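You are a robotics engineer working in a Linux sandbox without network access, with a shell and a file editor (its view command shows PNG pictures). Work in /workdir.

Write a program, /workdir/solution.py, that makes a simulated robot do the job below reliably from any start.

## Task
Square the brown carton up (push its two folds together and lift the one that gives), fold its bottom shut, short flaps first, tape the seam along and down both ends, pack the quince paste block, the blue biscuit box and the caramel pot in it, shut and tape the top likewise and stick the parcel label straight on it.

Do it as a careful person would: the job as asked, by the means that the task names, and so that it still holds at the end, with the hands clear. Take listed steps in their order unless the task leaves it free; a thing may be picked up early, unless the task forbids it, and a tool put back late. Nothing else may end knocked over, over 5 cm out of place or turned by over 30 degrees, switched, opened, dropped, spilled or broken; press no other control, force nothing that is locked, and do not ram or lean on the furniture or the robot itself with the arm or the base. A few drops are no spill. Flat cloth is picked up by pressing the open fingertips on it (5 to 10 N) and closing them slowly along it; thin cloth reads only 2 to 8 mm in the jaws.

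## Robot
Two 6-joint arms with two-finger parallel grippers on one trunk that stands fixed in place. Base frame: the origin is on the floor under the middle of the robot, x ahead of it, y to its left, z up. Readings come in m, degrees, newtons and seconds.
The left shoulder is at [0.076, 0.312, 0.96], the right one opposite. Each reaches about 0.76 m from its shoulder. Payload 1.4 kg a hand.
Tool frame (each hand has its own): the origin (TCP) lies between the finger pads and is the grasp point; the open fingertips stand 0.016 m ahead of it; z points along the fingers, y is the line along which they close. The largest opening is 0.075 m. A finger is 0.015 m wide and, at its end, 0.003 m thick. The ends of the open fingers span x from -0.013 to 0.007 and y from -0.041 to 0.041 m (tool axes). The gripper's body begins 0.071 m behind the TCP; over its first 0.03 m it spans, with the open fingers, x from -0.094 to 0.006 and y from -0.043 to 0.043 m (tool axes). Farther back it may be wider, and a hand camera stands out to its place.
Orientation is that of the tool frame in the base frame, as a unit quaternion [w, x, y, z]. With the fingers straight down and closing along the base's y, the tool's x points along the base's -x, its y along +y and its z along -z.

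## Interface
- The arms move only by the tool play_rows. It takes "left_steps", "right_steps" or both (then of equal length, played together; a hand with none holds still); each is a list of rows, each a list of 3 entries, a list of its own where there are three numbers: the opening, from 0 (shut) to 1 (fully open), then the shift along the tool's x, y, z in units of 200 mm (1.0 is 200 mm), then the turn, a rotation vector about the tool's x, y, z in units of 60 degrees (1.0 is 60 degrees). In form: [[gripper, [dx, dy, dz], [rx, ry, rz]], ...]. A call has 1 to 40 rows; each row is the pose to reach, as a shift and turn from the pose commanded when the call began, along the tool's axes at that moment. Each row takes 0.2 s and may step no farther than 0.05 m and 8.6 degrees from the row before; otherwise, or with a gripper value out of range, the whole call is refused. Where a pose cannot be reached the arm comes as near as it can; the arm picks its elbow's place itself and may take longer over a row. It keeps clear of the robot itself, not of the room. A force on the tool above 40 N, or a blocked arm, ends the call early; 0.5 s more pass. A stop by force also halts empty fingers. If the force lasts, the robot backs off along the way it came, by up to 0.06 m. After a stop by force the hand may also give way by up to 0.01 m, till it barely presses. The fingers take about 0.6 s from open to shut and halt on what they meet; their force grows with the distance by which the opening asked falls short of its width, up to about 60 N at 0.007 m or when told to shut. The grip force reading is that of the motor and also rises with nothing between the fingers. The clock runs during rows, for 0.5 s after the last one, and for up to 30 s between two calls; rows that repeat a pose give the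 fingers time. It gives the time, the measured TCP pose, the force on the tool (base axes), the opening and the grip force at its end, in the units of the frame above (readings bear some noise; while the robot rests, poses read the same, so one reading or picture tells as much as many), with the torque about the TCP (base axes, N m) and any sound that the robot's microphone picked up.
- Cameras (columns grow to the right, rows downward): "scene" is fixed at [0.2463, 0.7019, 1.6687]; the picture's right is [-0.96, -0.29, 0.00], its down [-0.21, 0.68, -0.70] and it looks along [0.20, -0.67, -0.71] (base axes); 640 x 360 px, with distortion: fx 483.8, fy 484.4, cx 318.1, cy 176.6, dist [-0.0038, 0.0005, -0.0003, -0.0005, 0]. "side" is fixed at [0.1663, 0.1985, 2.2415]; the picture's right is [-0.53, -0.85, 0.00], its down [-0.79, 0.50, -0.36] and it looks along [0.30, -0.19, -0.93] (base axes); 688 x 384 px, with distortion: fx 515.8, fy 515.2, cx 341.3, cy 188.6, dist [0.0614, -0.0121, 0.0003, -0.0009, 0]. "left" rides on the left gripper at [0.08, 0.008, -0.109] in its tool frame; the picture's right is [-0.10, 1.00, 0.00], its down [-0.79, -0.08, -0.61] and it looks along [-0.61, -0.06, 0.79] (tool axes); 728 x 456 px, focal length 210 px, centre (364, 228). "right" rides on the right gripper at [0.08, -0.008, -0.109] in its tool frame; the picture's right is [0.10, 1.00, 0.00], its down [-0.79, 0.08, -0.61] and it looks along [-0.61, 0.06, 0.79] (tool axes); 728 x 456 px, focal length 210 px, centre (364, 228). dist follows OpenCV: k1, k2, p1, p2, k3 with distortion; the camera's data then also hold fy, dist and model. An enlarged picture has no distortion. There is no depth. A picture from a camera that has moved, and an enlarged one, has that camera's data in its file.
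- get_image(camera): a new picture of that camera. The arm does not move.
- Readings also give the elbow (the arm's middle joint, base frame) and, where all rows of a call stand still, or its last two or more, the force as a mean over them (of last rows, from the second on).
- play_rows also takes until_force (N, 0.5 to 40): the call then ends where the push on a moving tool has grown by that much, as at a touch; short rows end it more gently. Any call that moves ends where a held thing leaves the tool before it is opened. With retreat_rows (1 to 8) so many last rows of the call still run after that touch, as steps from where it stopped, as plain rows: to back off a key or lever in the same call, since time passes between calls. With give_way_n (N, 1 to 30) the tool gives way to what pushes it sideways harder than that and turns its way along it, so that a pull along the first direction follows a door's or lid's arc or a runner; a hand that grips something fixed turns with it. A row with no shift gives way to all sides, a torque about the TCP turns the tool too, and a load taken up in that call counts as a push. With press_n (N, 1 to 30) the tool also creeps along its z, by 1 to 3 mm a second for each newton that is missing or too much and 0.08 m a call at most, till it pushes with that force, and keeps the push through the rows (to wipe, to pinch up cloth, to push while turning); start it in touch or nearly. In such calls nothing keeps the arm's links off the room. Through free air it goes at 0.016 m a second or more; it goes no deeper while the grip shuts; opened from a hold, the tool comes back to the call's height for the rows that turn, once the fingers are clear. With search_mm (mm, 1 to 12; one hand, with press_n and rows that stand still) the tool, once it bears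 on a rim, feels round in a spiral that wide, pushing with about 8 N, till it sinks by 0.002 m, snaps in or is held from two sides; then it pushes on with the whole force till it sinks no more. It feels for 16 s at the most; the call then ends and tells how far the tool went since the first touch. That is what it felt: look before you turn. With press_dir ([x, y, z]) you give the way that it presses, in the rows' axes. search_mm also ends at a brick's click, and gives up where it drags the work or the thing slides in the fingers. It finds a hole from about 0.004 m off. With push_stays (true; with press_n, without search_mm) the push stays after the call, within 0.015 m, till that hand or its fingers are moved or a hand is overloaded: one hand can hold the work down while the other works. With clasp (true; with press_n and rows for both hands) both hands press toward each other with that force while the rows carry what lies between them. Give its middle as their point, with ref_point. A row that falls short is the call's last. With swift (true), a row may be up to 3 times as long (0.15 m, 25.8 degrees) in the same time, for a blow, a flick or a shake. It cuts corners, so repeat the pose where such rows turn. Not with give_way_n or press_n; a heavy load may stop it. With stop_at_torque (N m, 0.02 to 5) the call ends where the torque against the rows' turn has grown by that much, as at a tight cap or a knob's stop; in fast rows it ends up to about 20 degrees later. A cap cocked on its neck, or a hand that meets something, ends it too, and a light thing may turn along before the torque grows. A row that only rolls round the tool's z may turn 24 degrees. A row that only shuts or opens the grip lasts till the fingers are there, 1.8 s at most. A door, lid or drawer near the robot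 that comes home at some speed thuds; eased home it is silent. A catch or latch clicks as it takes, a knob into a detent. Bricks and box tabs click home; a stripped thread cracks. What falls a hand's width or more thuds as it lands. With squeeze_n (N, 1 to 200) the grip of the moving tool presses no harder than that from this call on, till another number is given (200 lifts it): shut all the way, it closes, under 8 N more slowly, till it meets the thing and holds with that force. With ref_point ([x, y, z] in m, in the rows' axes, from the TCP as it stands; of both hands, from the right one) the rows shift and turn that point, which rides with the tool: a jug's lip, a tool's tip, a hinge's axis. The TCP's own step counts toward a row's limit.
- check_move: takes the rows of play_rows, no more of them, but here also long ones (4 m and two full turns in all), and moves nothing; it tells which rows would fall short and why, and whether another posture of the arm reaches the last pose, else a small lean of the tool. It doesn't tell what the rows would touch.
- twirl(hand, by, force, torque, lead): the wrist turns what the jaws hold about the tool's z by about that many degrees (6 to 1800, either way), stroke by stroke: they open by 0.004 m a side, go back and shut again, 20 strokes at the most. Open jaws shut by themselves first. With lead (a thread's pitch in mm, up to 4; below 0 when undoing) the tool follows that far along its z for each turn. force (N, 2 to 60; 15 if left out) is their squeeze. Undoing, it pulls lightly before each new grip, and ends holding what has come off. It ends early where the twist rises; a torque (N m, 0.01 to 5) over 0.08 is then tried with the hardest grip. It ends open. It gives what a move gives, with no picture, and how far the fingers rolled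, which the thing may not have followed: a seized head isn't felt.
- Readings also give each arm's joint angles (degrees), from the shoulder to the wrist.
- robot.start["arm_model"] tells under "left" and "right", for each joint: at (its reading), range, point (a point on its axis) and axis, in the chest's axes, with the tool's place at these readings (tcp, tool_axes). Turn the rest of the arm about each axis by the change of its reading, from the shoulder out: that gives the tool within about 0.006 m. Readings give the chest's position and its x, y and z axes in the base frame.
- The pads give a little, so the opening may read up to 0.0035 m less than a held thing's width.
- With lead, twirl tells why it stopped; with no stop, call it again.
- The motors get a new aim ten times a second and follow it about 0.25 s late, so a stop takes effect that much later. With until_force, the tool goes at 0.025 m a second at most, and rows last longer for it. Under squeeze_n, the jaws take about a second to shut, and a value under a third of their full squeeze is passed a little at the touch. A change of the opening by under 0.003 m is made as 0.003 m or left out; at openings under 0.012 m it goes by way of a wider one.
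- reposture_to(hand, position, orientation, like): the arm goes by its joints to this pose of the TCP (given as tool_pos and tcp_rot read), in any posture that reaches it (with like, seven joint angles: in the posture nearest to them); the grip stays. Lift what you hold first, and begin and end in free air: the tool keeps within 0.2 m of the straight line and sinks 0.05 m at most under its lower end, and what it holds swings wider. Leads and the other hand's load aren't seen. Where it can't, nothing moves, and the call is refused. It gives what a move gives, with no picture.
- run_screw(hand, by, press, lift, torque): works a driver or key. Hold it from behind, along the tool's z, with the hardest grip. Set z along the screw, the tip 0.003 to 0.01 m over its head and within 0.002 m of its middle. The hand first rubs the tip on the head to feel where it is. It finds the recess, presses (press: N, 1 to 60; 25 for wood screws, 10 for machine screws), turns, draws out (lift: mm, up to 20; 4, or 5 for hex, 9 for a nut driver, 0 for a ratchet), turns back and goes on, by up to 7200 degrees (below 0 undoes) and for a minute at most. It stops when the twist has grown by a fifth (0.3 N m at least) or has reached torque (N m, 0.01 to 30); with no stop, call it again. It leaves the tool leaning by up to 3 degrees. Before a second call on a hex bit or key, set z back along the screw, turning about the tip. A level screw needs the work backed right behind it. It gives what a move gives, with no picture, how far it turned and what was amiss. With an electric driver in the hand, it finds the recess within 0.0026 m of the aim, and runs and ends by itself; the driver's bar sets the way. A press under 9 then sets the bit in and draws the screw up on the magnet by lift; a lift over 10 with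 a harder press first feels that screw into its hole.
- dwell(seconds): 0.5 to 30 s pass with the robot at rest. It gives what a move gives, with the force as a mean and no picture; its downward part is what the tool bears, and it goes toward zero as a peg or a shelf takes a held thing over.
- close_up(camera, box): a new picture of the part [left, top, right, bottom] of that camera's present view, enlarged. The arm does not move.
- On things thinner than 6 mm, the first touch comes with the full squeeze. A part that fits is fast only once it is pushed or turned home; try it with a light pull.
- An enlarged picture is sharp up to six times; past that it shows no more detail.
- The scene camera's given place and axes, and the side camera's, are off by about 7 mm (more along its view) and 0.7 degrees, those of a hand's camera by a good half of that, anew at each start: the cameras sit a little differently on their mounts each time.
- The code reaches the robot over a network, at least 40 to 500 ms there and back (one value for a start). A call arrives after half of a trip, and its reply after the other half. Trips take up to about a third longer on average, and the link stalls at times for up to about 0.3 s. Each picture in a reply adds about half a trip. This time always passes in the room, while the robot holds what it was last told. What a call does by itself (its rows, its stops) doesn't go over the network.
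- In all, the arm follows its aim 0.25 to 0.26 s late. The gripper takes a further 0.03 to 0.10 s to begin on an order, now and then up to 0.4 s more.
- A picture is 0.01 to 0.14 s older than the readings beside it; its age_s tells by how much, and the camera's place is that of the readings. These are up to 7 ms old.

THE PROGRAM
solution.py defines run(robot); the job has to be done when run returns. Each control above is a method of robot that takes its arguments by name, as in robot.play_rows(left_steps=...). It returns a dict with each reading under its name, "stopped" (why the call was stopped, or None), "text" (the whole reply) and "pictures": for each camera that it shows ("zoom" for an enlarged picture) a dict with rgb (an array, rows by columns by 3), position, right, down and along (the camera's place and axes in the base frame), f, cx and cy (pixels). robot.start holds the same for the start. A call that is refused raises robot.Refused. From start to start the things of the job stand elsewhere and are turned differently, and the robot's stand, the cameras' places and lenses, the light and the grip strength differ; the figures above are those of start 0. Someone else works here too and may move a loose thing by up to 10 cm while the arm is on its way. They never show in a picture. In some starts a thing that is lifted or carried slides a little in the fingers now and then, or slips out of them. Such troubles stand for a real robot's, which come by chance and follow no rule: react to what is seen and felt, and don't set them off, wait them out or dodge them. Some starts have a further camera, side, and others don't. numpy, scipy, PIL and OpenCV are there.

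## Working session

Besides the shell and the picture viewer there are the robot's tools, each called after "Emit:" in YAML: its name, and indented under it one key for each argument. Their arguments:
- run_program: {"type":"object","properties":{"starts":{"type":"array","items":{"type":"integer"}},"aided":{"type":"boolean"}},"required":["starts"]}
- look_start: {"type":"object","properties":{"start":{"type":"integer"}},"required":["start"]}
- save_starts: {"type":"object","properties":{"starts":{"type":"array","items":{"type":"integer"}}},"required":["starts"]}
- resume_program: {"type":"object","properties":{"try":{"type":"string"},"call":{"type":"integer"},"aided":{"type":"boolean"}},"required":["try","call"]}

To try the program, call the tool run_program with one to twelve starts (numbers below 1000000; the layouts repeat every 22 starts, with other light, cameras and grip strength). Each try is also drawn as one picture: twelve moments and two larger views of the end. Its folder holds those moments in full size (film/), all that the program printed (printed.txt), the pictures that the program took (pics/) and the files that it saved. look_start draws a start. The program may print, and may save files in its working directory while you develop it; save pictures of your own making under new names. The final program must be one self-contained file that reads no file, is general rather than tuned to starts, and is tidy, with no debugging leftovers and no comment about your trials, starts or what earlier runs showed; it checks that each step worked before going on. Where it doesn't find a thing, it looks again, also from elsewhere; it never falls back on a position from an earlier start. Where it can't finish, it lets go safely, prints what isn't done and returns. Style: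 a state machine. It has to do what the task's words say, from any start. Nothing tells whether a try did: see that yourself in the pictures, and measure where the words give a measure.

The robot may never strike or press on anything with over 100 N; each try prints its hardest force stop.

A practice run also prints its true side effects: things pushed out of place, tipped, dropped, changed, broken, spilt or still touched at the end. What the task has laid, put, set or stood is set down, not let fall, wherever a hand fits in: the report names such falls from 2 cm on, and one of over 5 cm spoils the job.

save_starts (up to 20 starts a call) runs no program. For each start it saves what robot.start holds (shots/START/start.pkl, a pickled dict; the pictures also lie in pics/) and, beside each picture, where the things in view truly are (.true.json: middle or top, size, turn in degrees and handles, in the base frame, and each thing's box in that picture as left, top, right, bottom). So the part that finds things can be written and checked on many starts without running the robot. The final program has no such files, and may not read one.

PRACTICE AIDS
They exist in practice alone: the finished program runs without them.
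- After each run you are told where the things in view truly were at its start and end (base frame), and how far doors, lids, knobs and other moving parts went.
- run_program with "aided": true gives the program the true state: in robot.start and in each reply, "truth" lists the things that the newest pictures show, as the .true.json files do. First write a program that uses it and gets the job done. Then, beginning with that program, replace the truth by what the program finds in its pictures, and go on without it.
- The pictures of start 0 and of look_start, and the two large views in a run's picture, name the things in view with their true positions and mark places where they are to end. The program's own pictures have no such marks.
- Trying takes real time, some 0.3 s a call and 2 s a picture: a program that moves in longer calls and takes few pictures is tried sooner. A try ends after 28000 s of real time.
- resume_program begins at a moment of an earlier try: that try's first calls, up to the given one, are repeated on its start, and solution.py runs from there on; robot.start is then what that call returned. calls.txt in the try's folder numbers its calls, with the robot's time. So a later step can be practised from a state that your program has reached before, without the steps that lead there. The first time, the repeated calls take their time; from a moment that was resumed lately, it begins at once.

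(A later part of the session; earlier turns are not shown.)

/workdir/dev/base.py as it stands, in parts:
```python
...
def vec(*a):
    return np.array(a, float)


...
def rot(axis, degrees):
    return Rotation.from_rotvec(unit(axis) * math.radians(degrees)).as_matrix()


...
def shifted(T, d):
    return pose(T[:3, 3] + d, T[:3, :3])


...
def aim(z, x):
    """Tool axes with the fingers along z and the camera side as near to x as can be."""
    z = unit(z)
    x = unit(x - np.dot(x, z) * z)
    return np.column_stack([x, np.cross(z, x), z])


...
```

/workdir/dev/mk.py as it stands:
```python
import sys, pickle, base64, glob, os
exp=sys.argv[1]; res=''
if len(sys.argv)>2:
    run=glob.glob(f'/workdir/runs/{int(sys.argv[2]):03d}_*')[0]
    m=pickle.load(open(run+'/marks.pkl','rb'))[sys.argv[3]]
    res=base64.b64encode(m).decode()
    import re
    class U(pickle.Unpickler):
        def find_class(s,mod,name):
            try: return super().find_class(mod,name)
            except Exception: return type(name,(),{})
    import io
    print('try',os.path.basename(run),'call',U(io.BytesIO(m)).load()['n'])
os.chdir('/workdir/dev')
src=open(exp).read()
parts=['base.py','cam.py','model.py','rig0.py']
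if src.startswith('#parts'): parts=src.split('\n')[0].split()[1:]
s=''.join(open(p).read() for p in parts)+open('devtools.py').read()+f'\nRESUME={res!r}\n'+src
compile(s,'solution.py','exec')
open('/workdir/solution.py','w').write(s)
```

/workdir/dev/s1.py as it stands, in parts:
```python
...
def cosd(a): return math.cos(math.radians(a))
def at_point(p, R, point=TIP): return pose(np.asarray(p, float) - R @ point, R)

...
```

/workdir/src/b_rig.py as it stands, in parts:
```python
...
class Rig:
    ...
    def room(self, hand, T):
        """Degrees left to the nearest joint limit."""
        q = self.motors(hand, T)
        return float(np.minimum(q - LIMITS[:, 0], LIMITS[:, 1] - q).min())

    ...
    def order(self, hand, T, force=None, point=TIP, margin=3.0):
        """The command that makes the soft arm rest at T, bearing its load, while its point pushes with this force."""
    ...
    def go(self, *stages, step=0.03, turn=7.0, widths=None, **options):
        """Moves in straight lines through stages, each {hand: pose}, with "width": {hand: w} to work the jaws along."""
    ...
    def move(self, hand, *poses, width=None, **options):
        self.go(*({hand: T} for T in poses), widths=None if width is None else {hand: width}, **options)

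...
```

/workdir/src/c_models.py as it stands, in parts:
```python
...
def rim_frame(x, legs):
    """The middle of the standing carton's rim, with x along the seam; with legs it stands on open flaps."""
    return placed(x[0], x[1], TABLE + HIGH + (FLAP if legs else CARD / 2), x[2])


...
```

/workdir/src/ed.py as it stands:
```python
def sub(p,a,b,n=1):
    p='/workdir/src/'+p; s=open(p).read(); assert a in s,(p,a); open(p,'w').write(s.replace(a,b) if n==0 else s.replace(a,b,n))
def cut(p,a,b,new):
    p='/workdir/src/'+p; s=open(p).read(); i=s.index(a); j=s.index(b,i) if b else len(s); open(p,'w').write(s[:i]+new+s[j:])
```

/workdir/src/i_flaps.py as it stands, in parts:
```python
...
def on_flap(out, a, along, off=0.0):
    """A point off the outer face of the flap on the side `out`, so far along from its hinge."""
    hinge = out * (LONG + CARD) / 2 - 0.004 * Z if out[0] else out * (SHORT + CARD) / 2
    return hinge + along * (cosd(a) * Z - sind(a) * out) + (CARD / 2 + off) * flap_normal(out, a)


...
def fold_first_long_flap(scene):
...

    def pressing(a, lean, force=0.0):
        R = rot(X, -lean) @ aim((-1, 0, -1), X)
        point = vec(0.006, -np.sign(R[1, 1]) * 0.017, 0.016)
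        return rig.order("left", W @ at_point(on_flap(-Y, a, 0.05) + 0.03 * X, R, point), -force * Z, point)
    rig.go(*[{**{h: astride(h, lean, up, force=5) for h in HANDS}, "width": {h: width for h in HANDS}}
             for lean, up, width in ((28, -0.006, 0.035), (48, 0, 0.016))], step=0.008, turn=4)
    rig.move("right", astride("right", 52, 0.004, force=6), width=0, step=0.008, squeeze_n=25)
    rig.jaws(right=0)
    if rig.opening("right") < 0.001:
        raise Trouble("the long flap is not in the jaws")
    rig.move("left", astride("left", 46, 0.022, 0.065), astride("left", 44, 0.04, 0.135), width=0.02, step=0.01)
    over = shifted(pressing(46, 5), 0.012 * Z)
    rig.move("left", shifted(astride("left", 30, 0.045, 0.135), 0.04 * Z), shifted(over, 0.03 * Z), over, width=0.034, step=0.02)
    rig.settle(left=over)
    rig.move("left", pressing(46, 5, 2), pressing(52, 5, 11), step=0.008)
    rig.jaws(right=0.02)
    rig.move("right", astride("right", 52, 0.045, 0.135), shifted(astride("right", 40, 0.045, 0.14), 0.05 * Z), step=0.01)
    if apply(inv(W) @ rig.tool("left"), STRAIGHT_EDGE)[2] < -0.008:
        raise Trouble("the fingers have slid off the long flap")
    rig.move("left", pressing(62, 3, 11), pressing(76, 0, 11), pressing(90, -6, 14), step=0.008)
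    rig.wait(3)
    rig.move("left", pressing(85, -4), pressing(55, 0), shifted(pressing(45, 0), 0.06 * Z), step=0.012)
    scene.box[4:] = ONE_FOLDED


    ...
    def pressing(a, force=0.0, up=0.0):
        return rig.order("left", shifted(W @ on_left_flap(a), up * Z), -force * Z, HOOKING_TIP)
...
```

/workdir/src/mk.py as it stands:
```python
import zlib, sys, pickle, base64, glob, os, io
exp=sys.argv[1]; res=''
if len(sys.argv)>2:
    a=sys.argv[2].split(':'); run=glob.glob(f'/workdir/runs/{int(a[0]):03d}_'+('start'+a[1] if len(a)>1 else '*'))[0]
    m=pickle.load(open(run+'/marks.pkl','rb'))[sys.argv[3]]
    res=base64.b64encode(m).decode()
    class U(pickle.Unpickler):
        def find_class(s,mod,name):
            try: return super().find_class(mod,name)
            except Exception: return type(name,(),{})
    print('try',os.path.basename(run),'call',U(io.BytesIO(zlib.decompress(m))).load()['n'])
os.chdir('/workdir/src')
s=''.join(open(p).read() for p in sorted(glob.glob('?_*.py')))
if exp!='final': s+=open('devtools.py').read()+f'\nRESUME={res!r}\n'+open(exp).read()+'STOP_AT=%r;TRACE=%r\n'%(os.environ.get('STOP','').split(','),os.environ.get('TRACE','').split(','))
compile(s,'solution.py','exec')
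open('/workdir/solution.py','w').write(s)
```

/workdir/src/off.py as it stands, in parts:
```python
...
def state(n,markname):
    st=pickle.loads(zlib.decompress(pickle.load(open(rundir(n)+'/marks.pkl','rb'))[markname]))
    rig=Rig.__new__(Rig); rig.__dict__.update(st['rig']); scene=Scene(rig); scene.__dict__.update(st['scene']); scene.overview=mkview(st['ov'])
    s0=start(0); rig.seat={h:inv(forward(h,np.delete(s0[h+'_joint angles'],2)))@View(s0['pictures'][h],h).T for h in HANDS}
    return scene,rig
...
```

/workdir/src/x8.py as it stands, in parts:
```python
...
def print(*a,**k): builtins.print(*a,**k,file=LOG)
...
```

```bash
cd /workdir/src; cat j_tape.py k_pack.py l_label.py
```

```text
# ================================================================ taping

RIDING = ROLLER + CARD / 2
GUN_BALLS = vec((0, 0, 0, 0.03), (-0.014, 0.02, 0, 0.028), (-0.109, 0.058, 0, 0.06))


def over_seam(x, y, z, toward_heading, pitch):
    return at_point((x, y, z), aim(toward(toward_heading, pitch), -Z), STRAIGHT_EDGE)


def taping_spot(scene):
    """Where both hands can work on the carton, clear of the feeder and well on the table.

    Only at one distance and bearing from its shoulder can the right arm lead the gun from the far wall to the near one."""
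    rig, blocks = scene.rig, scene.obstacles(GUN)
    distance, bearing = (0.39, -28) if scene.legs else (0.445, -26)

    def spot(azimuth):
        return vec(*(arm_base("right") + distance * toward(azimuth))[:2], azimuth + bearing)

    def merit(x):
        W = rim_frame(x, scene.legs)
        left = rig.comfort("left", W @ on_left_flap(90), W @ over_seam(-0.055, 0, 0, -12, 50))
        gap = min(clearance(W @ gun_at(0.14, -0.045, 80), GUN_BALLS, blocks),
                  *(clearance(T, CARTON_BALLS, blocks) - 0.01 for T in slide_way(scene, x)))
        return min(10, 9 + left / 3, 200 * (scene.support(x) - 0.075), 400 * gap) - abs(x[1] + 0.18)
    x = max(map(spot, range(0, 37, 2)), key=merit)
    print('   spot', fm(x, 2), '%.1f' % merit(x))
    return x


class Gun:
    """The tape gun in the right hand; moves put its roller at (x, z) over the seam, with the handle at a rise."""

    def __init__(self, scene):
        self.scene, self.rig = scene, scene.rig
        self.mending = min(scene.box[[4, 6]]) > 70      # some tape is on already, and the roller makes no sound on that
        self.grip, self.bias, self.W = GUN_GRIP, np.zeros(3), scene.rim()

    def fetch(self):
        rig = self.rig
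        S, self.grip = take(self.scene, "right", GUN, lambda place: (on_table(place), GUN_ON_TABLE @ GUN_GRIP), 0.022, 200)
        if self.scene.gun_home is None:
            self.scene.gun_home = self.scene.places[GUN]
        held = inv(S @ GUN_ON_TABLE) @ rig.tool("right")
        self.grip = pose((held[0, 3], GUN_GRIP[1, 3], held[2, 3]), aim(held[:3, 2] * (1, 0, 1), -X))
        self.scene.put_back["right"] = self.put_back
        rig.load["right"] = (4.5 * Z, apply(inv(self.grip), (-0.115, 0.05, 0)))
        rig.move("right", *[rig.order("right", shifted(S @ GUN_ON_TABLE @ held, up * Z)) for up in (0.03, 0.1, 0.2)], step=0.02, carrying=True)

    def follow(self):
        """Sees by the handle's end how the gun has slid in the jaws."""
        view, T = self.rig.look("right"), self.rig.tool("right") @ inv(self.grip)
        slid, votes = fit([view], lambda x: [([apply(T, HANDLE_END + x)], (RED,), (OTHER, TOP, WHITE, CARDBOARD, BLUE))],
                          np.zeros(3), (0.015, 0.003, 0.015), (50, 30, 15, 8, 4, 3))
        print(' slid', fm(1000 * slid, 1), votes, end='')
        if agreement(votes[0]) < 0.4 or slid[2] > 0.008:
            raise Trouble("the gun has slipped")
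        self.grip = pose((-slid[0], 0, -min(0, slid[2]))) @ self.grip

    def order(self, x, z, rise, push=(0, 0), aside=0.0):
        T, roller = self.W @ shifted(gun_at(x, z, rise), self.bias + aside * Y) @ self.grip, inv(self.grip)[:3, 3]
        return self.rig.order("right", T, self.W[:3, :3] @ vec(push[0], 0, push[1]), roller, 1.5)

    def roller(self):
        return (inv(self.W) @ self.rig.tool("right") @ inv(self.grip))[:3, 3]

    def to(self, x, z, rise, push=(0, 0), tries=1, step=0.006, **others):
        """Moves the roller and learns from where it gets to; along a push, the carton decides where that is."""
        for _ in range(tries):
            self.rig.go({"right": self.order(x, z, rise, push), **others}, step=step, turn=3, carrying=True)
            off = (vec(x, 0, z) - self.roller()) * (not push[0], 1, not push[1])
            print(' %.0f,%.0f' % (1000 * x, 1000 * z) + fm(1000 * self.roller()) + str(self.rig.heard.count('rip')), end='')
            self.bias = np.clip(self.bias + 0.7 * off, -0.035, 0.035)
            if np.abs(off).max() < 0.004:
                break

    def stick(self, place, direction, forces, **others):
        """Presses harder and harder till the tape is heard to rip off its roll; returns a push that is enough."""
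        before = self.rig.heard.count("rip")
        for force in forces:
            self.to(*place, force * vec(*direction), **others)
            if self.rig.heard.count("rip") > before or self.mending and force >= 4:
                return (force + 1.5) * vec(*direction)
        raise Trouble("the tape doesn't stick")

    def put_back(self):
        rig, scene = self.rig, self.scene
        P = on_table(scene.gun_home) @ GUN_ON_TABLE @ self.grip
        rig.travel(carrying=True, right=rig.order("right", shifted(P, 0.16 * Z)))
        rig.move("right", rig.order("right", shifted(P, 0.02 * Z)), step=0.02)
        rig.load["right"] = scene.put_back["right"] = None
        rig.move("right", shifted(P, -0.002 * Z), step=0.008)
        rig.jaws(right=0.055)
        rig.move("right", shifted(P, 0.05 * Z), rig.eased("right", shifted(P, 0.16 * Z)), step=0.02)
        scene.places[GUN], scene.gun_home = scene.gun_home, None


def hold_seam(scene, force):
    """Presses both long flaps shut with a left fingertip on either side of the seam."""
    rig, W = scene.rig, scene.rim()

    def holding(z, down, ahead=0.0):
        return rig.order("left", W @ over_seam(-0.055, 0, z, -12, 50), ahead * W[:3, 0] - down * Z, STRAIGHT_EDGE)
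    arrive(scene, {"left": 0.066}, left=holding(0.05, 0))
    rig.go(*[{"left": holding(z, down), "width": {"left": width}} for z, down, width in
             ((0.034, 0, 0.06), (0.03, 6, 0.052), (0.022, 12, 0.044), (0.012, 16, 0.036), (0.002, force, 0.03))], step=0.008, turn=4)
    print('   hold', fm(1000 * apply(inv(W) @ rig.tool('left'), STRAIGHT_EDGE)))
    return lambda ahead, z=0.002, down=force: holding(z, down, ahead)


def lay_tape(scene, gun, holding):
    """Rolls the tape up the far wall, along the seam and down the near wall, and cuts it."""
    rig, W, end = scene.rig, scene.rim(), LONG / 2 + CARD + ROLLER
    gun.W, rig.heard = W, []

    def anchor(z, down=0.0, x=0.0, y=0.058, back=0.0):
        return rig.order("left", W @ over_seam(x, y, z, -55, 32), -down * Z - back * W[:3, 0], STRAIGHT_EDGE)

    def roll_top(*places):
        for x in places:
            gun.to(x, RIDING, np.interp(x, (-0.09, 0.04), (45, 76)), (0, -11))
    rig.move("right", gun.order(0.15, 0.03, 64), gun.order(0.14, -0.04, 80), step=0.02)
    gun.follow()
    gun.to(0.13, -0.044, 80, tries=3)
    push = gun.stick((end, -0.044, 80), (-1, 0), (4, 6, 8, 10), left=holding(6))
    gun.to(end, -0.044, 80, push)
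    gun.to(end, -0.03, 80, push, 2)
    gun.W = shifted(gun.W, np.clip(gun.roller()[0] - end, -0.01, 0.01) * W[:3, 0])
    gun.to(end, -0.014, 80, push, 3)
    gun.to(end, -0.012, 80, (-1, 0), step=0.012, left=holding(0))
    gun.to(0.124, 0.022, 78, tries=2)
    gun.to(0.102, 0.022, 76, tries=3)
    roll_top(0.1, 0.08, 0.06, 0.045)
    rig.move("left", holding(0, down=2), holding(0, 0.03, 0), anchor(0.04, x=-0.08, y=0.09), step=0.015)
    rig.move("left", anchor(0.03), anchor(0.002), anchor(0.002, 16), width=0, step=0.015)
    gun.follow()
    roll_top(0.02, -0.01, -0.04, -0.07, -0.088)
    gun.W = shifted(gun.W, np.clip(gun.roller()[2] - RIDING, -0.008, 0.008) * Z)
    gun.bias = vec(-0.003, gun.bias[1] / 2, -0.006)
    gun.to(-0.1, 0.02, 45, step=0.012)
    gun.follow()
    gun.to(-0.129, 0.018, 45)
    gun.to(-0.126, -0.032, 44, tries=2)
    gun.to(-end + 0.002, -0.033, 44, (0.5, 0))
    push = gun.stick((-end, -0.032, 44), (1, 0), (2.5, 4, 5.5, 7, 8.5), left=anchor(0.002, 18, back=3))
    for z, tries in ((-0.026, 2), (-0.016, 3), (-0.035, 1), (-0.05, 2)):
        gun.to(-end, z, 44, push, tries)
    for rise in (52, 58, 64, 70):
        gun.to(-end, -0.05, rise, push)
        if "snap" in rig.heard:
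            break
    rig.go({"right": gun.order(-0.15, -0.04, 55), "left": anchor(0.002)}, {"right": gun.order(-0.14, 0.03, 45), "left": anchor(0.03)},
           {"left": anchor(0.06, x=-0.05, y=0.14)}, step=0.02)
    rig.move("right", gun.order(0, 0.04, 45, aside=-0.15))


def tape_seam(scene):
    """Fetches the gun, tapes the seam while the left hand holds it shut, and puts the gun back."""
    gun = Gun(scene)
    gun.fetch()
    scene.rig.travel(carrying=True, right=gun.order(0.12, 0.03, 50, aside=-0.15))
    gun.follow()
    holding = hold_seam(scene, 14 if gun.mending else 23)
    scene.box[4:] = SHUT
    seen = scene.fit_carton(scene.carton_views(["left"]), scene.box)[0]
    box_err(scene, '   held'); print('   seen', fm((seen - scene.box)[:3] * (1000, 1000, 1)))
    if norm((seen - scene.box)[:2]) > 0.009:
        scene.box[:3] = seen[:3]
    lay_tape(scene, gun, holding)
    print()
    gun.put_back()


def taped(scene, views):
    """Whether the pictures show tape all along the seam and down the near end."""
    W, near = scene.rim(), -LONG / 2 - CARD
    places = [(x, CARD / 2) for x in np.linspace(-0.092, 0.092, 10)] + [(near, z) for z in (-0.012, -0.028)]
    shares = []
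    for x, z in places:
        patch = apply(W, [[(x, y, z) for y in np.linspace(-0.012, 0.012, 7)]])
        facing = [view for view in views if z > 0 or apply(inv(W), view.T[:3, 3])[0] < near - 0.06]
        shares.append(max((np.mean(colour_at(view, view.project(patch)) == AMBER) for view in facing), default=0))
    print('   taped', fm(shares, 1))
    return min(shares) > 0.5


# ================================================================ turning the carton over and packing it

PACKING = {POT: (-0.066, 0.0), BISCUITS: (0.032, 0.0), QUINCE: (0.032, 0.042)}   # in this order: place along the seam, height above the floor


def sideways(hand, tip, inward, camera, tilt):
    """The pose whose fingers point inward and down by the tilt, as far as the wrist can swing."""
    T = at_point(tip, aim(inward, camera))
    for _ in range(3):
        ahead = unit((apply(T, WRIST_IN_TOOL) - arm_base(hand)) * (1, 1, 0))
        share = max(inward @ ahead, 0.12)
        z = math.sqrt(1 - share ** 2) * side_of(hand) * cross(ahead, Z) + share * ahead - max(math.tan(math.radians(tilt)), 0.3 * share) * Z
        T = at_point(tip, aim(z, camera), vec(-0.003, 0, 0.016))
    return T


def turn_over(scene):
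    """Clasps the carton by its long walls, rolls it over in the air and sets it on its taped bottom."""
    rig, depth, width = scene.rig, 0.066, 0.045
    x = packing_spot(scene)[0] + 0.01
    first, high, last = scene.rim() @ pose(-depth * Z), pose((0.43, 0, TABLE + 0.185)), pose((x, -0.07, TABLE + depth + CARD))

    def clasp(F, roll, tilt, push=6.0, gap=0.0):
        stage = {}
        for h in HANDS:
            out = side_of(h) * F[:3, 1]
            T = sideways(h, F[:3, 3] + (SHORT / 2 + CARD + gap) * out, -out, F[:3, :3] @ rot(Y, roll) @ X, tilt)
            stage[h] = rig.order(h, shifted(T, abs(T[:3, 1] @ out) * width / 2 * out), push * (0.08 * Z - out))
        return stage
    arrive(scene, {h: width for h in HANDS}, **clasp(first, 0, 7, 0, 0.022))
    rig.go(clasp(first, 0, 7, 0), clasp(first, 0, 7), step=0.008)
    rig.go(*[clasp(shifted(blend(first, high, s), 0.015 * sind(180 * s) * Z), 0, 7 - 7 * s) for s in np.linspace(0.1, 1, 10)], step=0.015)
    rig.go(*[clasp(high, roll, 0) for roll in range(10, 181, 10)], turn=6)
    rig.go(*[clasp(blend(high, shifted(last, 0.02 * Z), s), 180, 20 * s) for s in np.linspace(0.2, 1, 5)], step=0.015)
    rig.go(clasp(shifted(last, -0.003 * Z), 180, 20), step=0.006)
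    rig.go(clasp(last, 180, 20, 0), clasp(last, 180, 20, 0, 0.025), step=0.008)
    rig.go(clasp(shifted(last, 0.17 * Z), 180, 30, 0, 0.04))
    scene.box, scene.legs = vec(x, -0.07, 0, scene.box[3], *UPRIGHT), False


def shift_open_carton(scene, spot):
    """Slides the open carton to a spot by the middle of a long flap."""
    rig = scene.rig
    carry_by_flap(scene, spot, pose((0.01, 0.072, 0.052), lean_axes(30, 0, 180)))
    rig.jaws(right=0.03)
    rig.move("right", rig.eased("right", rig.cmd["right"] @ pose(-0.075 * Z)))


def pack(scene, name):
    """Takes a thing from the table and sets it down in the carton."""
    rig, (along, level) = scene.rig, PACKING[name]
    blocks = scene.obstacles(name) + open_carton(scene.rim())
    S, G = take_goods(scene, name, lambda place: next(iter(grasps(rig, name, place, [PACKING_TILT[name]], blocks)), None))
    E, kind = scene.rim() @ pose((along, 0, 2 * CARD - HIGH + level)), KINDS[name]

    def above(height):
        """The hand's pose with the thing so high over its place; higher up it keeps nearer to the middle."""
        return rig.eased("left", E @ pose((-along * np.interp(height + level, (0.02, 0.12), (0, 0.45)), 0, height)) @ G)
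    over = above(0.19 - level)
    rig.move("left", *[rig.eased("left", shifted(S @ G, up * Z)) for up in (0.05, 0.2)], carrying=True)
    rig.travel(carrying=True, left=over)
    rig.settle(left=over)
    scene.confirm_carton(["left"])
    G = present_grip(rig, name, G)
    rig.move("left", above(0.17 - level), above(0.125 - level), above(0.075 - level), above(0.018), step=0.015, carrying=True)
    rig.settle(left=above(0.018))
    rig.move("left", shifted(rig.cmd["left"], -0.021 * Z), step=0.008)
    print('   down', fm(1000 * (inv(E) @ rig.tool("left") @ inv(G))[:3, 3]))
    if (inv(E) @ rig.tool("left") @ inv(G))[2, 3] > 0.016:
        raise Trouble(f"the {name} doesn't go down into the carton")
    scene.put_back["left"] = None
    rig.jaws(left=0.072)
    rig.move("left", above(0.05), above(0.125 - level), over, step=0.02)
    del scene.places[name]
    off, plain = best_shift(rig.look("left"), [kind.face], E, (np.arange(-0.03, 0.031, 0.003), np.arange(-0.03, 0.031, 0.002), (0,)))
    print('   in', name[0], fm(1000 * off), '%.2f' % plain, true_slide(rig, name, E))


# ================================================================ the label
# In the label's own frame, whose x runs from the end that overhangs the feeder to the other.

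LABEL_ON_TOP = pose((0, 0.025, CARD / 2))
PINCHING_HAND = hand_balls(0.035)


def label_pinch(swing, pitch, camera):
    """The hand with one finger over the label's end and one under it."""
    return at_point((-0.041, 0, 0), aim(toward(swing, pitch), camera * toward(swing + 90)))


def on_feeder(scene):
    place = scene.places[LABEL]
    return placed(place[0], place[1], TABLE + 0.075, wrap(place[2], 180))


def label_grasp(scene, W):
    """The best way to bring the label to the carton at W, as (hand, swing, pitch, camera's side)."""
    rig, L, ways = scene.rig, on_feeder(scene), []
    carton = [block(W, (0, 0, -HIGH / 2), (LONG + 2 * CARD, SHORT + 2 * CARD, HIGH + CARD))]
    for hand, swing, pitch, camera in itertools.product(HANDS, range(-40, 41, 10), (10, 20, 30, 40), (1, -1)):
        P = L @ label_pinch(swing, pitch, camera)
        room = min(rig.room(hand, T) for T in (P, W @ LABEL_ON_TOP @ label_pinch(swing, 15, camera)))
        if room > 0:
            gap = min(clearance(P @ pose(-back * Z), PINCHING_HAND, carton + [TABLE_TOP]) for back in (0, 0.02, 0.04))
            ways.append((min(room, 1000 * gap - 5, 12 - abs(swing) / 8 - pitch / 10), hand, swing, pitch, camera))
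    if not ways:
        raise Trouble("the label is out of reach")
    return max(ways)[1:]


def stick_label(scene):
    """One hand draws the label off its feeder and lays it on the carton; the other presses it down."""
    rig, W = scene.rig, scene.rim() @ LABEL_ON_TOP
    hand, swing, pitch, camera = label_grasp(scene, scene.rim())
    other, L, G = HANDS[hand == "left"], on_feeder(scene), label_pinch(swing, pitch, camera)

    def holding(frame, x, z, pitch=pitch):
        return rig.eased(hand, frame @ shifted(label_pinch(swing, pitch, camera), vec(x, 0, z)))

    def pressing(x, z, force=0.0, y=0.0):
        return rig.order(other, W @ over_seam(x, y, z, -70 * side_of(other), 55), -force * Z, STRAIGHT_EDGE)
    before = L @ G @ pose(-0.04 * Z)
    rig.travel({hand: 0.035}, **{hand: [rig.eased(hand, shifted(before, up * Z)) for up in (0.14, 0.07)]})
    scene.confirm(LABEL, hand)
    rig.move(hand, before, step=0.02)
    rig.settle(**{hand: before})
    rig.move(hand, L @ G, step=0.01)
    rig.settle(**{hand: L @ G})
    rig.jaws(20, **{hand: 0})
    rig.move(hand, holding(L, -0.004, 0.012), holding(L, -0.02, 0.045), holding(L, -0.04, 0.135), step=0.012, carrying=True)
    rig.move(hand, holding(W, 0.012, 0.11, 10), holding(W, 0.012, 0.07, 10), carrying=True)
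    rig.settle(**{hand: holding(W, 0.012, 0.07, 10)})
    if refine([rig.zoom(scene.overview, L[:3, 3], 0.12)], LABEL, scene.places[LABEL])[1] > 0.6:
        raise Trouble("the label is still on its feeder")
    rig.move(hand, holding(W, 0.008, 0.035, 10), holding(W, 0, 0.012, 15), step=0.006)
    rig.settle(**{hand: holding(W, 0, 0.012, 15)})
    rig.travel({other: 0.03}, **{other: [pressing(0.026, 0.1), pressing(0.026, 0.03)]})
    rig.settle(**{other: pressing(0.026, 0.03)})
    rig.move(other, pressing(0.026, 0), pressing(0.026, 0, 8), step=0.008)
    rig.jaws(**{hand: 0.012})
    rig.move(hand, holding(W, -0.02, 0.012, 15), holding(W, -0.05, 0.018, 15), holding(W, -0.06, 0.1, 15), step=0.008)
    scene.home(hand)
    rig.move(other, *[pressing(x, z, force, y) for y in (0, 0.022, -0.022) for x, z, force in
                      ((0.03, 0.008, 0), (0.03, 0, 8), (-0.032, 0, 8), (-0.032, 0.015, 0))][1:], pressing(0, 0.08), step=0.01)


def label_on_top(scene, views):
    """By how much the label is askew on the carton, or None if it isn't seen there."""
    W, sheet = scene.rim() @ LABEL_ON_TOP, KINDS[LABEL].bodies[0]
    x, votes = fit(views, lambda x: [([apply(W @ placed(x[0], x[1], -0.075, x[2]), sheet)], (WHITE,), (CARDBOARD, AMBER, OTHER))],
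                   np.zeros(3), (0.02, 0.02, 15), (20, 12, 6, 3))
    print('   label', fm(x * (1000, 1000, 1), 1), '%.2f' % agreement(votes[0]))
    return abs(x[2]) if agreement(votes[0]) > 0.6 else None
```

```bash
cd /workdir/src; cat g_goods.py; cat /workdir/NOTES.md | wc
```

```text
# ================================================================ handling the goods

PACKING_TILT = {QUINCE: 0, BISCUITS: 0, POT: -30}
CARRYING_TILTS = (-50, -42, -30, -15, 0, 15, 30)
GOODS_SQUEEZE = 12


def goods_grip(name, tilt):
    """The left hand's pose over a thing's place: it closes across the thing and leans along it."""
    return at_point((0, 0, KINDS[name].size[2] - 0.024), rot(Y, -tilt) @ aim(-Z, X))


def footprint(name):
    """A thing's outline as balls."""
    length, width, height = KINDS[name].size
    if name == POT:
        return vec((0, 0, height / 2, width / 2))
    return vec(*[(x, y, height / 2, 0.003) for x in np.linspace(-1, 1, 7) * length / 2 for y in np.linspace(-1, 1, 3) * width / 2])


def open_carton(W):
    """The carton with flared short flaps as obstacles."""
    return [block(W, (0, 0, -0.015), (LONG + 0.01, SHORT + 0.01, HIGH + FLAP)), block(W, (0, 0, 0.045), (LONG + 0.09, SHORT, 0.04))]


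def grasps(rig, name, place, tilts, blocks, spare=0.0):
    """The ways to take a thing, best first, as (its frame, grip); with spare, they allow for a place that is a little off."""
    ways = []
    for yaw in np.arange(0, 360, 15) if name == POT else (place[2], place[2] + 180):
        for tilt in tilts:
            S, G = on_table((*place[:2], yaw)), goods_grip(name, tilt)
            room = rig.room("left", S @ G)
            if room > 2 + 5 * spare:
                gap = min(clearance(shifted(S @ G, up * Z), OPEN_HAND, blocks) for up in (0, 0.02, 0.05))
                if gap > 0.003 + 0.006 * spare and clearance(S @ G, OPEN_HAND, [TABLE_TOP]) > 0.004:
                    ways.append((min(room, 15) + 1000 * min(gap, 0.02) - abs(tilt) / 5, S, G))
    return [way[1:] for way in sorted(ways, key=lambda way: -way[0])]


def packing_spot(scene):
    """Where the carton stands, with its seam from right to left, to be packed and to have its short flaps folded."""
    return vec(max(0.425, 0.532 - scene.support((0.45, 0))), 0.01, 90)


def opening_spot(scene):
    """Where the flat carton has room for a hand at either fold."""
    return vec(np.clip(scene.places[LABEL][0] - 0.2, 0.42, 0.47), max(-0.11, scene.places[GUN][1] + 0.335), 0, 2)


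def out_of_way(scene, name, place, margin=0.0):
    balls = footprint(name)
    return (apply(on_table(place), balls[:, :3])[:, 1] - balls[:, 3]).min() > opening_spot(scene)[1] + 0.275 + margin


def ready(scene, name, place, spare=0.0):
    """Whether a thing can be taken from there as it has to be held for packing."""
    blocks = scene.obstacles(name) + open_carton(rim_frame(packing_spot(scene), False))
    return bool(grasps(scene.rig, name, place, [PACKING_TILT[name]], blocks, spare))


def free_spot(scene, name, G, for_packing):
    """Where a thing held with this grip can be set down beside the work area, or None."""
    blocks, here = scene.obstacles(name), scene.places[name]
    if scene.box is not None:
        blocks += open_carton(scene.rim())
    roomy = scene.support((0.5, 0.33)) > 0.03
    outward = -1 if name == POT and roomy else 1
    spots = [vec(x, y, yaw) for x in np.arange(0.28, 0.73, 0.01) for y in np.arange(0.2, 0.46, 0.015) if scene.support((x, y)) > 0.028
             for yaw in range(-90, 270, 30)]
    for spot in sorted(spots, key=lambda s: 2 * abs(s[1] - 0.33) - outward * s[0] + 0.1 * norm(s[:2] - here[:2]) + 0.08 * abs(sind(s[2]))):
        S = on_table(spot)
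        if (out_of_way(scene, name, spot, 0.008) and clearance(S, footprint(name), blocks) > (0.028 if roomy else 0.016)
                and scene.rig.room("left", S @ G) > 4 and clearance(S @ G, OPEN_HAND, blocks) > 0.008
                and (not for_packing or ready(scene, name, spot, 1))):
            return spot
    return None


def hover(scene, hand, name, choose, width):
    """Brings the open hand over a thing, following it if it has moved; returns the thing's frame and the grip."""
    rig = scene.rig
    for _ in range(4):
        way = choose(scene.places[name])
        if way is None:
            raise Trouble(f"the {name} can't be taken where it is")
        S, G = way
        rig.travel({hand: width}, **{hand: [rig.eased(hand, shifted(S @ G, up * Z)) for up in (0.16, 0.11)]})
        for low in (False, True):
            before = scene.places[name]
            if low:
                above = rig.eased(hand, shifted(S @ G, 0.045 * Z))
                rig.move(hand, above)
                rig.settle(**{hand: above})
            found = scene.see(name, [rig.look(hand)])
            moved = scene.places[name] - before
            if not found or norm(moved[:2]) > 0.015 or name != POT and abs(wrap(moved[2], 180)) > 10:
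                rig.move(hand, rig.eased(hand, shifted(S @ G, 0.15 * Z)))
                if not found:
                    scene.seek(name)
                break
            S = on_table((*scene.places[name][:2], heading(S[:3, 0]) + (0 if name == POT else wrap(moved[2], 180))))
        else:
            return S, G
    raise Trouble(f"the {name} doesn't stay in its place")


def take(scene, hand, name, choose, thickness, squeeze):
    rig = scene.rig
    S, G = hover(scene, hand, name, choose, min(0.075, thickness + 0.035))
    rig.move(hand, *[rig.eased(hand, shifted(S @ G, up * Z)) for up in (0.04, 0.025)], S @ G, step=0.015)
    rig.settle(within=0.003, **{hand: S @ G})
    rig.jaws(squeeze, **{hand: 0})
    if not -0.006 < rig.opening(hand) - thickness < 0.005:
        raise Trouble(f"the {name} is not in the jaws")
    return S, G


def take_goods(scene, name, choose):
    S, G = take(scene, "left", name, choose, KINDS[name].size[1], GOODS_SQUEEZE)

    def put_back():
        scene.rig.travel(carrying=True, left=scene.rig.eased("left", shifted(S @ G, 0.2 * Z)))
        set_down(scene, name, S, G, 0.06)
    scene.put_back["left"] = put_back
    return S, G


def present_grip(rig, name, G):
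    """The grip as the hand's camera shows it, since a thing may slide in the jaws."""
    kind, T = KINDS[name], rig.tool("left") @ inv(G)
    if rig.opening("left") < kind.size[1] / 2:
        raise Trouble(f"the {name} has slipped out")
    slid, plain = best_shift(rig.look("left"), kind.bodies + [kind.face], T, (np.arange(-0.026, 0.027, 0.0013), (-0.001, 0, 0.001), np.arange(-0.015, 0.007, 0.003)))
    print('   grip', name[0], fm(1000 * slid), '%.2f' % plain, true_slide(rig, name, T))
    return pose(-slid * (1, 0, 1)) @ G if plain > 0.4 else G


def set_down(scene, name, E, G, lift):
    """Lowers a thing from so high over the place E, lets go, and sees where it stands."""
    rig = scene.rig
    P = E @ present_grip(rig, name, G)
    rig.move("left", *[rig.eased("left", shifted(P, up * Z)) for up in (lift, 0.015)], step=0.015, carrying=True)
    rig.settle(left=shifted(P, 0.015 * Z))
    rig.move("left", shifted(rig.cmd["left"], -0.018 * Z), step=0.01)
    scene.put_back["left"] = None
    rig.jaws(left=0.075)
    rig.move("left", *[rig.eased("left", shifted(P, up * Z)) for up in (0.04, 0.12)])
    scene.places[name] = vec(*E[:2, 3], heading(E[:3, 0]))
    if not scene.see(name, [rig.look("left")]):
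        scene.seek(name)


def set_aside(scene, name, for_packing):
    """Carries a thing, as low as the others allow, to a free spot; tells whether it had a way to do so."""
    rig, plan = scene.rig, {}

    def choose(place):
        blocks = scene.obstacles(name) + (open_carton(scene.rim()) if scene.box is not None else [])
        for S, G in grasps(rig, name, place, CARRYING_TILTS, blocks)[:5]:
            plan["spot"] = free_spot(scene, name, G, for_packing)
            if plan["spot"] is not None:
                return S, G
        return None
    if choose(scene.places[name]) is None:
        return False
    S, G = take_goods(scene, name, choose)
    E = on_table(plan["spot"])
    turn = rig.motors("left", E @ G)[5] - rig.motors("left", S @ G)[5]
    about = min((wrap(plan["spot"][2] - heading(S[:3, 0])) + k for k in (-360, 0, 360)), key=lambda a: abs(a - turn))
    way = [placed(*(S[:3, 3] + s * (E[:3, 3] - S[:3, 3])), heading(S[:3, 0]) + s * about) for s in np.linspace(0, 1, 9)]
    free = min(min(clearance(T, footprint(name), scene.obstacles(name)), clearance(T @ G, OPEN_HAND, scene.obstacles(name))) for T in way[1:])
    lift = 0.02 if free > 0.025 else 0.07
    rig.move("left", *[rig.eased("left", shifted(T @ G, lift * Z)) for T in way], carrying=True)
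    set_down(scene, name, E, G, lift)
    return True


def draw_near(scene, name):
    """Drags a thing that is too far to be taken toward the left shoulder, with the fingertips on its top."""
    rig, place = scene.rig, scene.places[name]
    top = vec(*place[:2], TABLE + KINDS[name].size[2])
    out = unit((top - arm_base("left")) * (1, 1, 0))
    R = aim(out - 2 * Z, -Z)
    way = [at_point(top + d * out, R) for d in np.linspace(0.003, -0.1, 6)]
    above = rig.eased("left", shifted(way[0], 0.03 * Z))
    rig.travel({"left": 0.025}, left=[rig.eased("left", shifted(way[2], 0.14 * Z)), above])
    rig.settle(left=above)
    rig.move("left", rig.eased("left", way[0]), *[rig.order("left", T, -4 * Z - min(k, 1) * 3 * out) for k, T in enumerate(way)], step=0.012)
    rig.move("left", rig.eased("left", shifted(way[-1], 0.1 * Z)))
    scene.places[name] = place - 0.09 * out
    if not scene.see(name, [rig.look("left")]):
        scene.seek(name)


def far_away(scene, name):
    return norm(scene.places[name][:2] - arm_base("left")[:2]) - 0.45


def make_ready(scene, name):
    """Brings a thing toward a place from where it can be packed."""
    if set_aside(scene, name, True):
        return
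    if far_away(scene, name) > 0:
        draw_near(scene, name)
    elif not set_aside(scene, name, False):
        raise Trouble(f"the {name} can't be taken where it is")


def clear_table(scene):
    """Sets the goods beside the work area; where there is room, so that they can be taken for packing."""
    for _ in range(10):
        todo = sorted(GOODS, key=lambda name: -scene.places[name][1])
        waiting = [name for name in todo if not out_of_way(scene, name, scene.places[name])]
        if not waiting:
            return
        if any(set_aside(scene, name, True) for name in waiting) or any(set_aside(scene, name, False) for name in waiting):
            continue
        far = max(waiting, key=lambda name: far_away(scene, name))
        if far_away(scene, far) > 0:
            draw_near(scene, far)
        elif not any(set_aside(scene, name, False) for name in todo[::-1] if name not in waiting):
            break
    raise Trouble("the goods are still in the way")
     65    2038   12142
```

```bash
cd /workdir/src; cat off.py | head -50; cat > /tmp/t1.py <<'E'
exec(open('/workdir/src/off.py').read())
for run,mk in (('80:4','first_flaps177'),('80:5',None)):
    try:
        sc=state(run,mk)
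    except Exception as e: print(e); continue
    scene=sc[0] if isinstance(sc,tuple) else sc
    rig=scene.rig
    for legs in (True,False):
      for x in (.425,.47):
        W=rim_frame((x,.01,90),legs)
        for yaw in (0,15,30):
            print(legs,x,yaw,[ (lean,round(rig.room('left',W@at_point(on_flap(-Y,a,0.05)+0.03*X,rot(X,-lean)@rot(Z,-yaw)@aim((-1,0,-1),X))))) for a in (52,90) for lean in (5,-10,-20)])
E
python3 /tmp/t1.py
```

```text
import os,pickle,json,glob,sys
for p in sorted(glob.glob('/workdir/src/?_*.py'))+['/workdir/src/devtools.py']: exec(compile(open(p).read(),p,'exec'))
def start(i): return pickle.load(open(f'/workdir/shots/{i}/start.pkl','rb'))
def true0(i):
    th={}
    for f in glob.glob(f'/workdir/shots/{i%22}/pics/*.true.json')+glob.glob(f'/workdir/shots/{i%22+22}/pics/*.true.json'):
        for t in json.load(open(f))['things']: th.setdefault(t['name'],t)
    return th
def rundir(n):
    a=str(n).split(':'); return glob.glob(f'/workdir/runs/{int(a[0]):03d}_'+('start'+a[1] if len(a)>1 else '*'))[0]
def loadv(n,name):
    b=rundir(n)+'/'+name
    v=View.__new__(View); v.camera='scene'; v.__dict__.update(pickle.load(open(b+'.pkl','rb'))); v.rgb=np.array(Image.open(b+'.png').convert('RGB')); return v
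def loadp(path):
    d=json.load(open(path.replace('.png','.json'))); d['rgb']=np.array(Image.open(path).convert('RGB')); return View(d,path.split('_')[-1][:-4])
def ortho(v,origin,ex,ey,xr,yr,res,grid=0.02):
    """image columns along ex, rows along -ey"""
    xs=np.arange(xr[0],xr[1],res); ys=np.arange(yr[1],yr[0],-res)
    P=np.asarray(origin)+xs[None,:,None]*ex+ys[:,None,None]*ey
    uv=v.project(P).astype('f4'); im=cv2.remap(v.rgb,uv[...,0],uv[...,1],cv2.INTER_LINEAR)
    im=np.clip((im/255.)**0.7*255*1.15,0,255).astype('u1')
    if grid:
        for g in np.arange(math.ceil(xr[0]/grid),xr[1]/grid):
            c=int(round((g*grid-xr[0])/res))
            if c<im.shape[1]: im[::5,c]=(255,255,0); cv2.putText(im,'%d'%round(g*grid*1000),(c+1,10),0,0.35,(255,255,255),1)
        for g in np.arange(math.ceil(yr[0]/grid),yr[1]/grid):
            r=int(round((yr[1]-g*grid)/res))
            if r<im.shape[0]: im[r,::5]=(255,255,0); cv2.putText(im,'%d'%round(g*grid*1000),(1,r-1),0,0.35,(255,255,255),1)
    return im
def put(ims,cols=2,out='/tmp/m.png'):
    h=max(i.shape[0] for i in ims); w=max(i.shape[1] for i in ims)
    W=np.zeros((h*((len(ims)+cols-1)//cols),w*cols,3),'u1')
    for j,i in enumerate(ims): W[(j//cols)*h:(j//cols)*h+i.shape[0],(j%cols)*w:(j%cols)*w+i.shape[1]]=i if i.ndim==3 else i[...,None]
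    Image.fromarray(W).save(out)
def mkview(d):
    v=View.__new__(View); v.__dict__.update(d); return v
def survey(n):
    V,th=pickle.load(open(rundir(n)+'/survey.pkl','rb')); return [mkview(d) for d in V],th
def line(im,v,P,col,closed=True):
    P=np.asarray(P)
    if (apply(inv(v.T),P)[:,2]>0.03).all(): cv2.polylines(im,[np.int32(np.clip(v.project(P),-3000,3000)*16)],closed,col,1,cv2.LINE_AA,4)
def draw_truth(v,th):
    im=v.rgb.copy()
    for n,t in th.items():
        if 'carton' in n or 'size' not in t or 'gun' in n or 'feeder' in n: continue
        s=vec(*t['size'])/2; R=rot(Z,t['yaw']); c=np.array(t['centre'])
        line(im,v,[c+R@(s*(a,b,1)) for a,b in ((1,1),(1,-1),(-1,-1),(-1,1))],(0,255,0))
    C,sq,fl=true_carton(th)
    for w,e in FLAPS:
        if w in ('back','left') or sq>20:
True 0.425 0 [(5, 45), (-10, 22), (-20, 3), (5, 47), (-10, 31), (-20, 15)]
True 0.425 15 [(5, 24), (-10, -5), (-20, -29), (5, 33), (-10, 8), (-20, -21)]
True 0.425 30 [(5, -1), (-10, -35), (-20, -59), (5, 10), (-10, -26), (-20, -42)]
True 0.47 0 [(5, 38), (-10, 7), (-20, -33), (5, 46), (-10, 20), (-20, -16)]
True 0.47 15 [(5, 12), (-10, -38), (-20, -64), (5, 23), (-10, -21), (-20, -47)]
True 0.47 30 [(5, -30), (-10, -71), (-20, -96), (5, -14), (-10, -53), (-20, -79)]
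False 0.425 0 [(5, 47), (-10, 37), (-20, 19), (5, 47), (-10, 41), (-20, 28)]
False 0.425 15 [(5, 38), (-10, 12), (-20, -17), (5, 40), (-10, 21), (-20, 1)]
False 0.425 30 [(5, 15), (-10, -22), (-20, -44), (5, 20), (-10, -8), (-20, -31)]
False 0.47 0 [(5, 46), (-10, 25), (-20, -16), (5, 46), (-10, 34), (-20, 13)]
False 0.47 15 [(5, 28), (-10, -20), (-20, -48), (5, 37), (-10, 4), (-20, -34)]
False 0.47 30 [(5, -5), (-10, -54), (-20, -82), (5, 10), (-10, -40), (-20, -68)]
None
```

```bash
cd /workdir/src; cat > /tmp/e.py <<'E'
from ed import *
sub('i_flaps.py','''    def pressing(a, lean, force=0.0):
        R = rot(X, -lean) @ aim((-1, 0, -1), X)
        point = vec(0.006, -np.sign(R[1, 1]) * 0.017, 0.016)
        return rig.order("left", W @ at_point(on_flap(-Y, a, 0.05) + 0.03 * X, R, point), -force * Z, point)
''','''    def pressing(a, force=0.0, width=0.022):
        """One fingertip lies on the flap, the other is hooked behind its edge."""
        R = rot(X, 6) @ aim((-1, 0, -1), X)
        point = vec(0.006, -np.sign(R[1, 1]) * width / 2, 0.016)
        return rig.order("left", W @ at_point(on_flap(-Y, a, 0.05) + 0.03 * X, R, point), force * (0.3 * cosd(a) * W[:3, 1] - Z), point)
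''')
sub('i_flaps.py','over = shifted(pressing(46, 5), 0.012 * Z)','over = shifted(pressing(46, 0, 0.036), 0.012 * Z)')
sub('i_flaps.py','over, width=0.034, step=0.02)','over, width=0.036, step=0.02)')
sub('i_flaps.py','''    rig.move("left", pressing(46, 5, 2), pressing(52, 5, 11), step=0.008)
''','''    rig.go({"left": pressing(48, 2, 0.036)}, {"left": pressing(50, 3), "width": {"left": 0.022}}, {"left": pressing(52, 9)}, step=0.006)
''')
sub('i_flaps.py','pressing(62, 3, 11), pressing(76, 0, 11), pressing(90, -6, 14)','pressing(62, 10), pressing(76, 11), pressing(90, 14)')
sub('i_flaps.py','pressing(85, -4), pressing(55, 0), shifted(pressing(45, 0), 0.06 * Z)','pressing(85), pressing(55, 0, 0.036), shifted(pressing(45, 0, 0.036), 0.06 * Z), width=0.036')
E
PYTHONPATH=. python3 /tmp/e.py; STOP=second_flap,place TRACE=first_flaps python3 mk.py x8.py 80:4 first_flaps177
```

```text
try 080_start4 call 177
```

Emit:
resume_program:
  try: "080_start4"
  call: 177
  aided: true

```text
start 4: the program ran to its end; ended at 318 s after 44 calls; force stops 0; side effects: none; picture: runs/081_start4/film.png
truly, at the start (base frame, m): brown carton middle [0.501, -0.182, 0.742], turned -92.0 degrees; quince paste block middle [0.415, 0.153, 0.758], turned 79.0 degrees; brown carton inside top [0.457, -0.181, 0.813], turned -92.0 degrees; blue biscuit box middle [0.528, 0.059, 0.761], turned 1.0 degrees; caramel pot middle [0.717, 0.164, 0.764], turned 160.0 degrees; parcel label middle [0.702, -0.113, 0.815], turned -79.0 degrees; brown carton back bottom flap middle [0.411, -0.32, 0.751], turned to 0.0 degrees (shut 90.0, open 0.0); brown carton front bottom flap middle [0.415, -0.18, 0.742], turned to 0.0 degrees (shut 90.0, open 0.0); brown carton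 left bottom flap middle [0.42, -0.145, 0.748], turned to 0.0 degrees (shut 90.0, open 0.0); brown carton right bottom flap middle [0.414, -0.355, 0.744], turned to -0.0 degrees (shut 90.0, open 0.0); brown carton back wall middle [0.497, -0.322, 0.751], turned to 178.0 degrees (shut 90.0, open 0.0); brown carton left wall middle [0.502, -0.147, 0.748], turned to 2.0 degrees (shut 90.0, open 0.0); brown carton right wall middle [0.497, -0.357, 0.744], turned to 2.0 degrees (shut 90.0, open 0.0); brown carton back top flap middle [0.584, -0.324, 0.751], turned to 0.0 degrees (shut 90.0, open 0.0); brown carton front top flap middle [0.587, -0.184, 0.742], turned to 0.0 degrees (shut 90.0, open 0.0); brown carton left top flap middle [0.585, -0.149, 0.748], turned to 0.0 degrees (shut 90.0, open 0.0)
truly, at the end (base frame, m): brown carton middle [0.353, 0.008, 0.861], turned -88.0 degrees; quince paste block middle [0.545, 0.332, 0.758], turned 0.0 degrees; brown carton inside top [0.425, 0.01, 0.906], turned -88.0 degrees; blue biscuit box middle [0.542, 0.244, 0.761], turned 1.0 degrees; caramel pot middle [0.391, 0.333, 0.764], turned -170.0 degrees; parcel label middle [0.702, -0.113, 0.815], turned -79.0 degrees; brown carton left bottom flap middle [0.423, 0.081, 0.91], turned to 86.5 degrees (shut 90.0, open 0.0); brown carton left wall middle [0.422, 0.116, 0.861], turned to 89.7 degrees (shut 90.0, open 0.0); brown carton front bottom flap middle [0.353, 0.008, 0.948], turned to -1.3 degrees (shut 90.0, open 0.0); brown carton back bottom flap middle [0.47, 0.011, 0.935], turned to 50.2 degrees (shut 90.0, open 0.0); brown carton left top flap middle [0.422, 0.116, 0.779], turned to 1.3 degrees (shut 90.0, open 0.0); brown carton right bottom flap middle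 [0.428, -0.061, 0.91], turned to 86.9 degrees (shut 90.0, open 0.0); brown carton right wall middle [0.429, -0.097, 0.861], turned to 89.7 degrees (shut 90.0, open 0.0); brown carton back wall middle [0.497, 0.012, 0.861], turned to 90.3 degrees (shut 90.0, open 0.0); brown carton front top flap middle [0.354, 0.008, 0.775], turned to 0.5 degrees (shut 90.0, open 0.0); brown carton right top flap middle [0.429, -0.097, 0.779], turned to -0.0 degrees (shut 90.0, open 0.0)
truly, parts that move: brown carton back bottom flap turns from 90 (shut) to 0 (open) degrees: 0 at the start, -12.2 to 90.3 on the way, 50.2 at the end; brown carton front bottom flap turns from 90 (shut) to 0 (open) degrees: 0 at the start, -1.3 to 0.3 on the way, -1.3 at the end; brown carton left bottom flap turns from 90 (shut) to 0 (open) degrees: 0 at the start, 0 to 117.2 on the way, 86.5 at the end; brown carton right bottom flap turns from 90 (shut) to 0 (open) degrees: -0 at the start, -0 to 117.4 on the way, 86.9 at the end; brown carton back wall turns from 90 (shut) to 0 (open) degrees: 178 at the start, 45 to 178 on the way, 90.3 at the end; brown carton left wall turns from 90 (shut) to 0 (open) degrees: 2 at the start, 2 to 135 on the way, 89.7 at the end; brown carton right wall turns from 90 (shut) to 0 (open) degrees: 2 at the start, 2 to 135 on the way, 89.7 at the end; brown carton back top flap turns from 90 (shut) to 0 (open) degrees: 0 at the start, -2.6 to 9.6 on the way, 1 at the end
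first_flaps
[]
```

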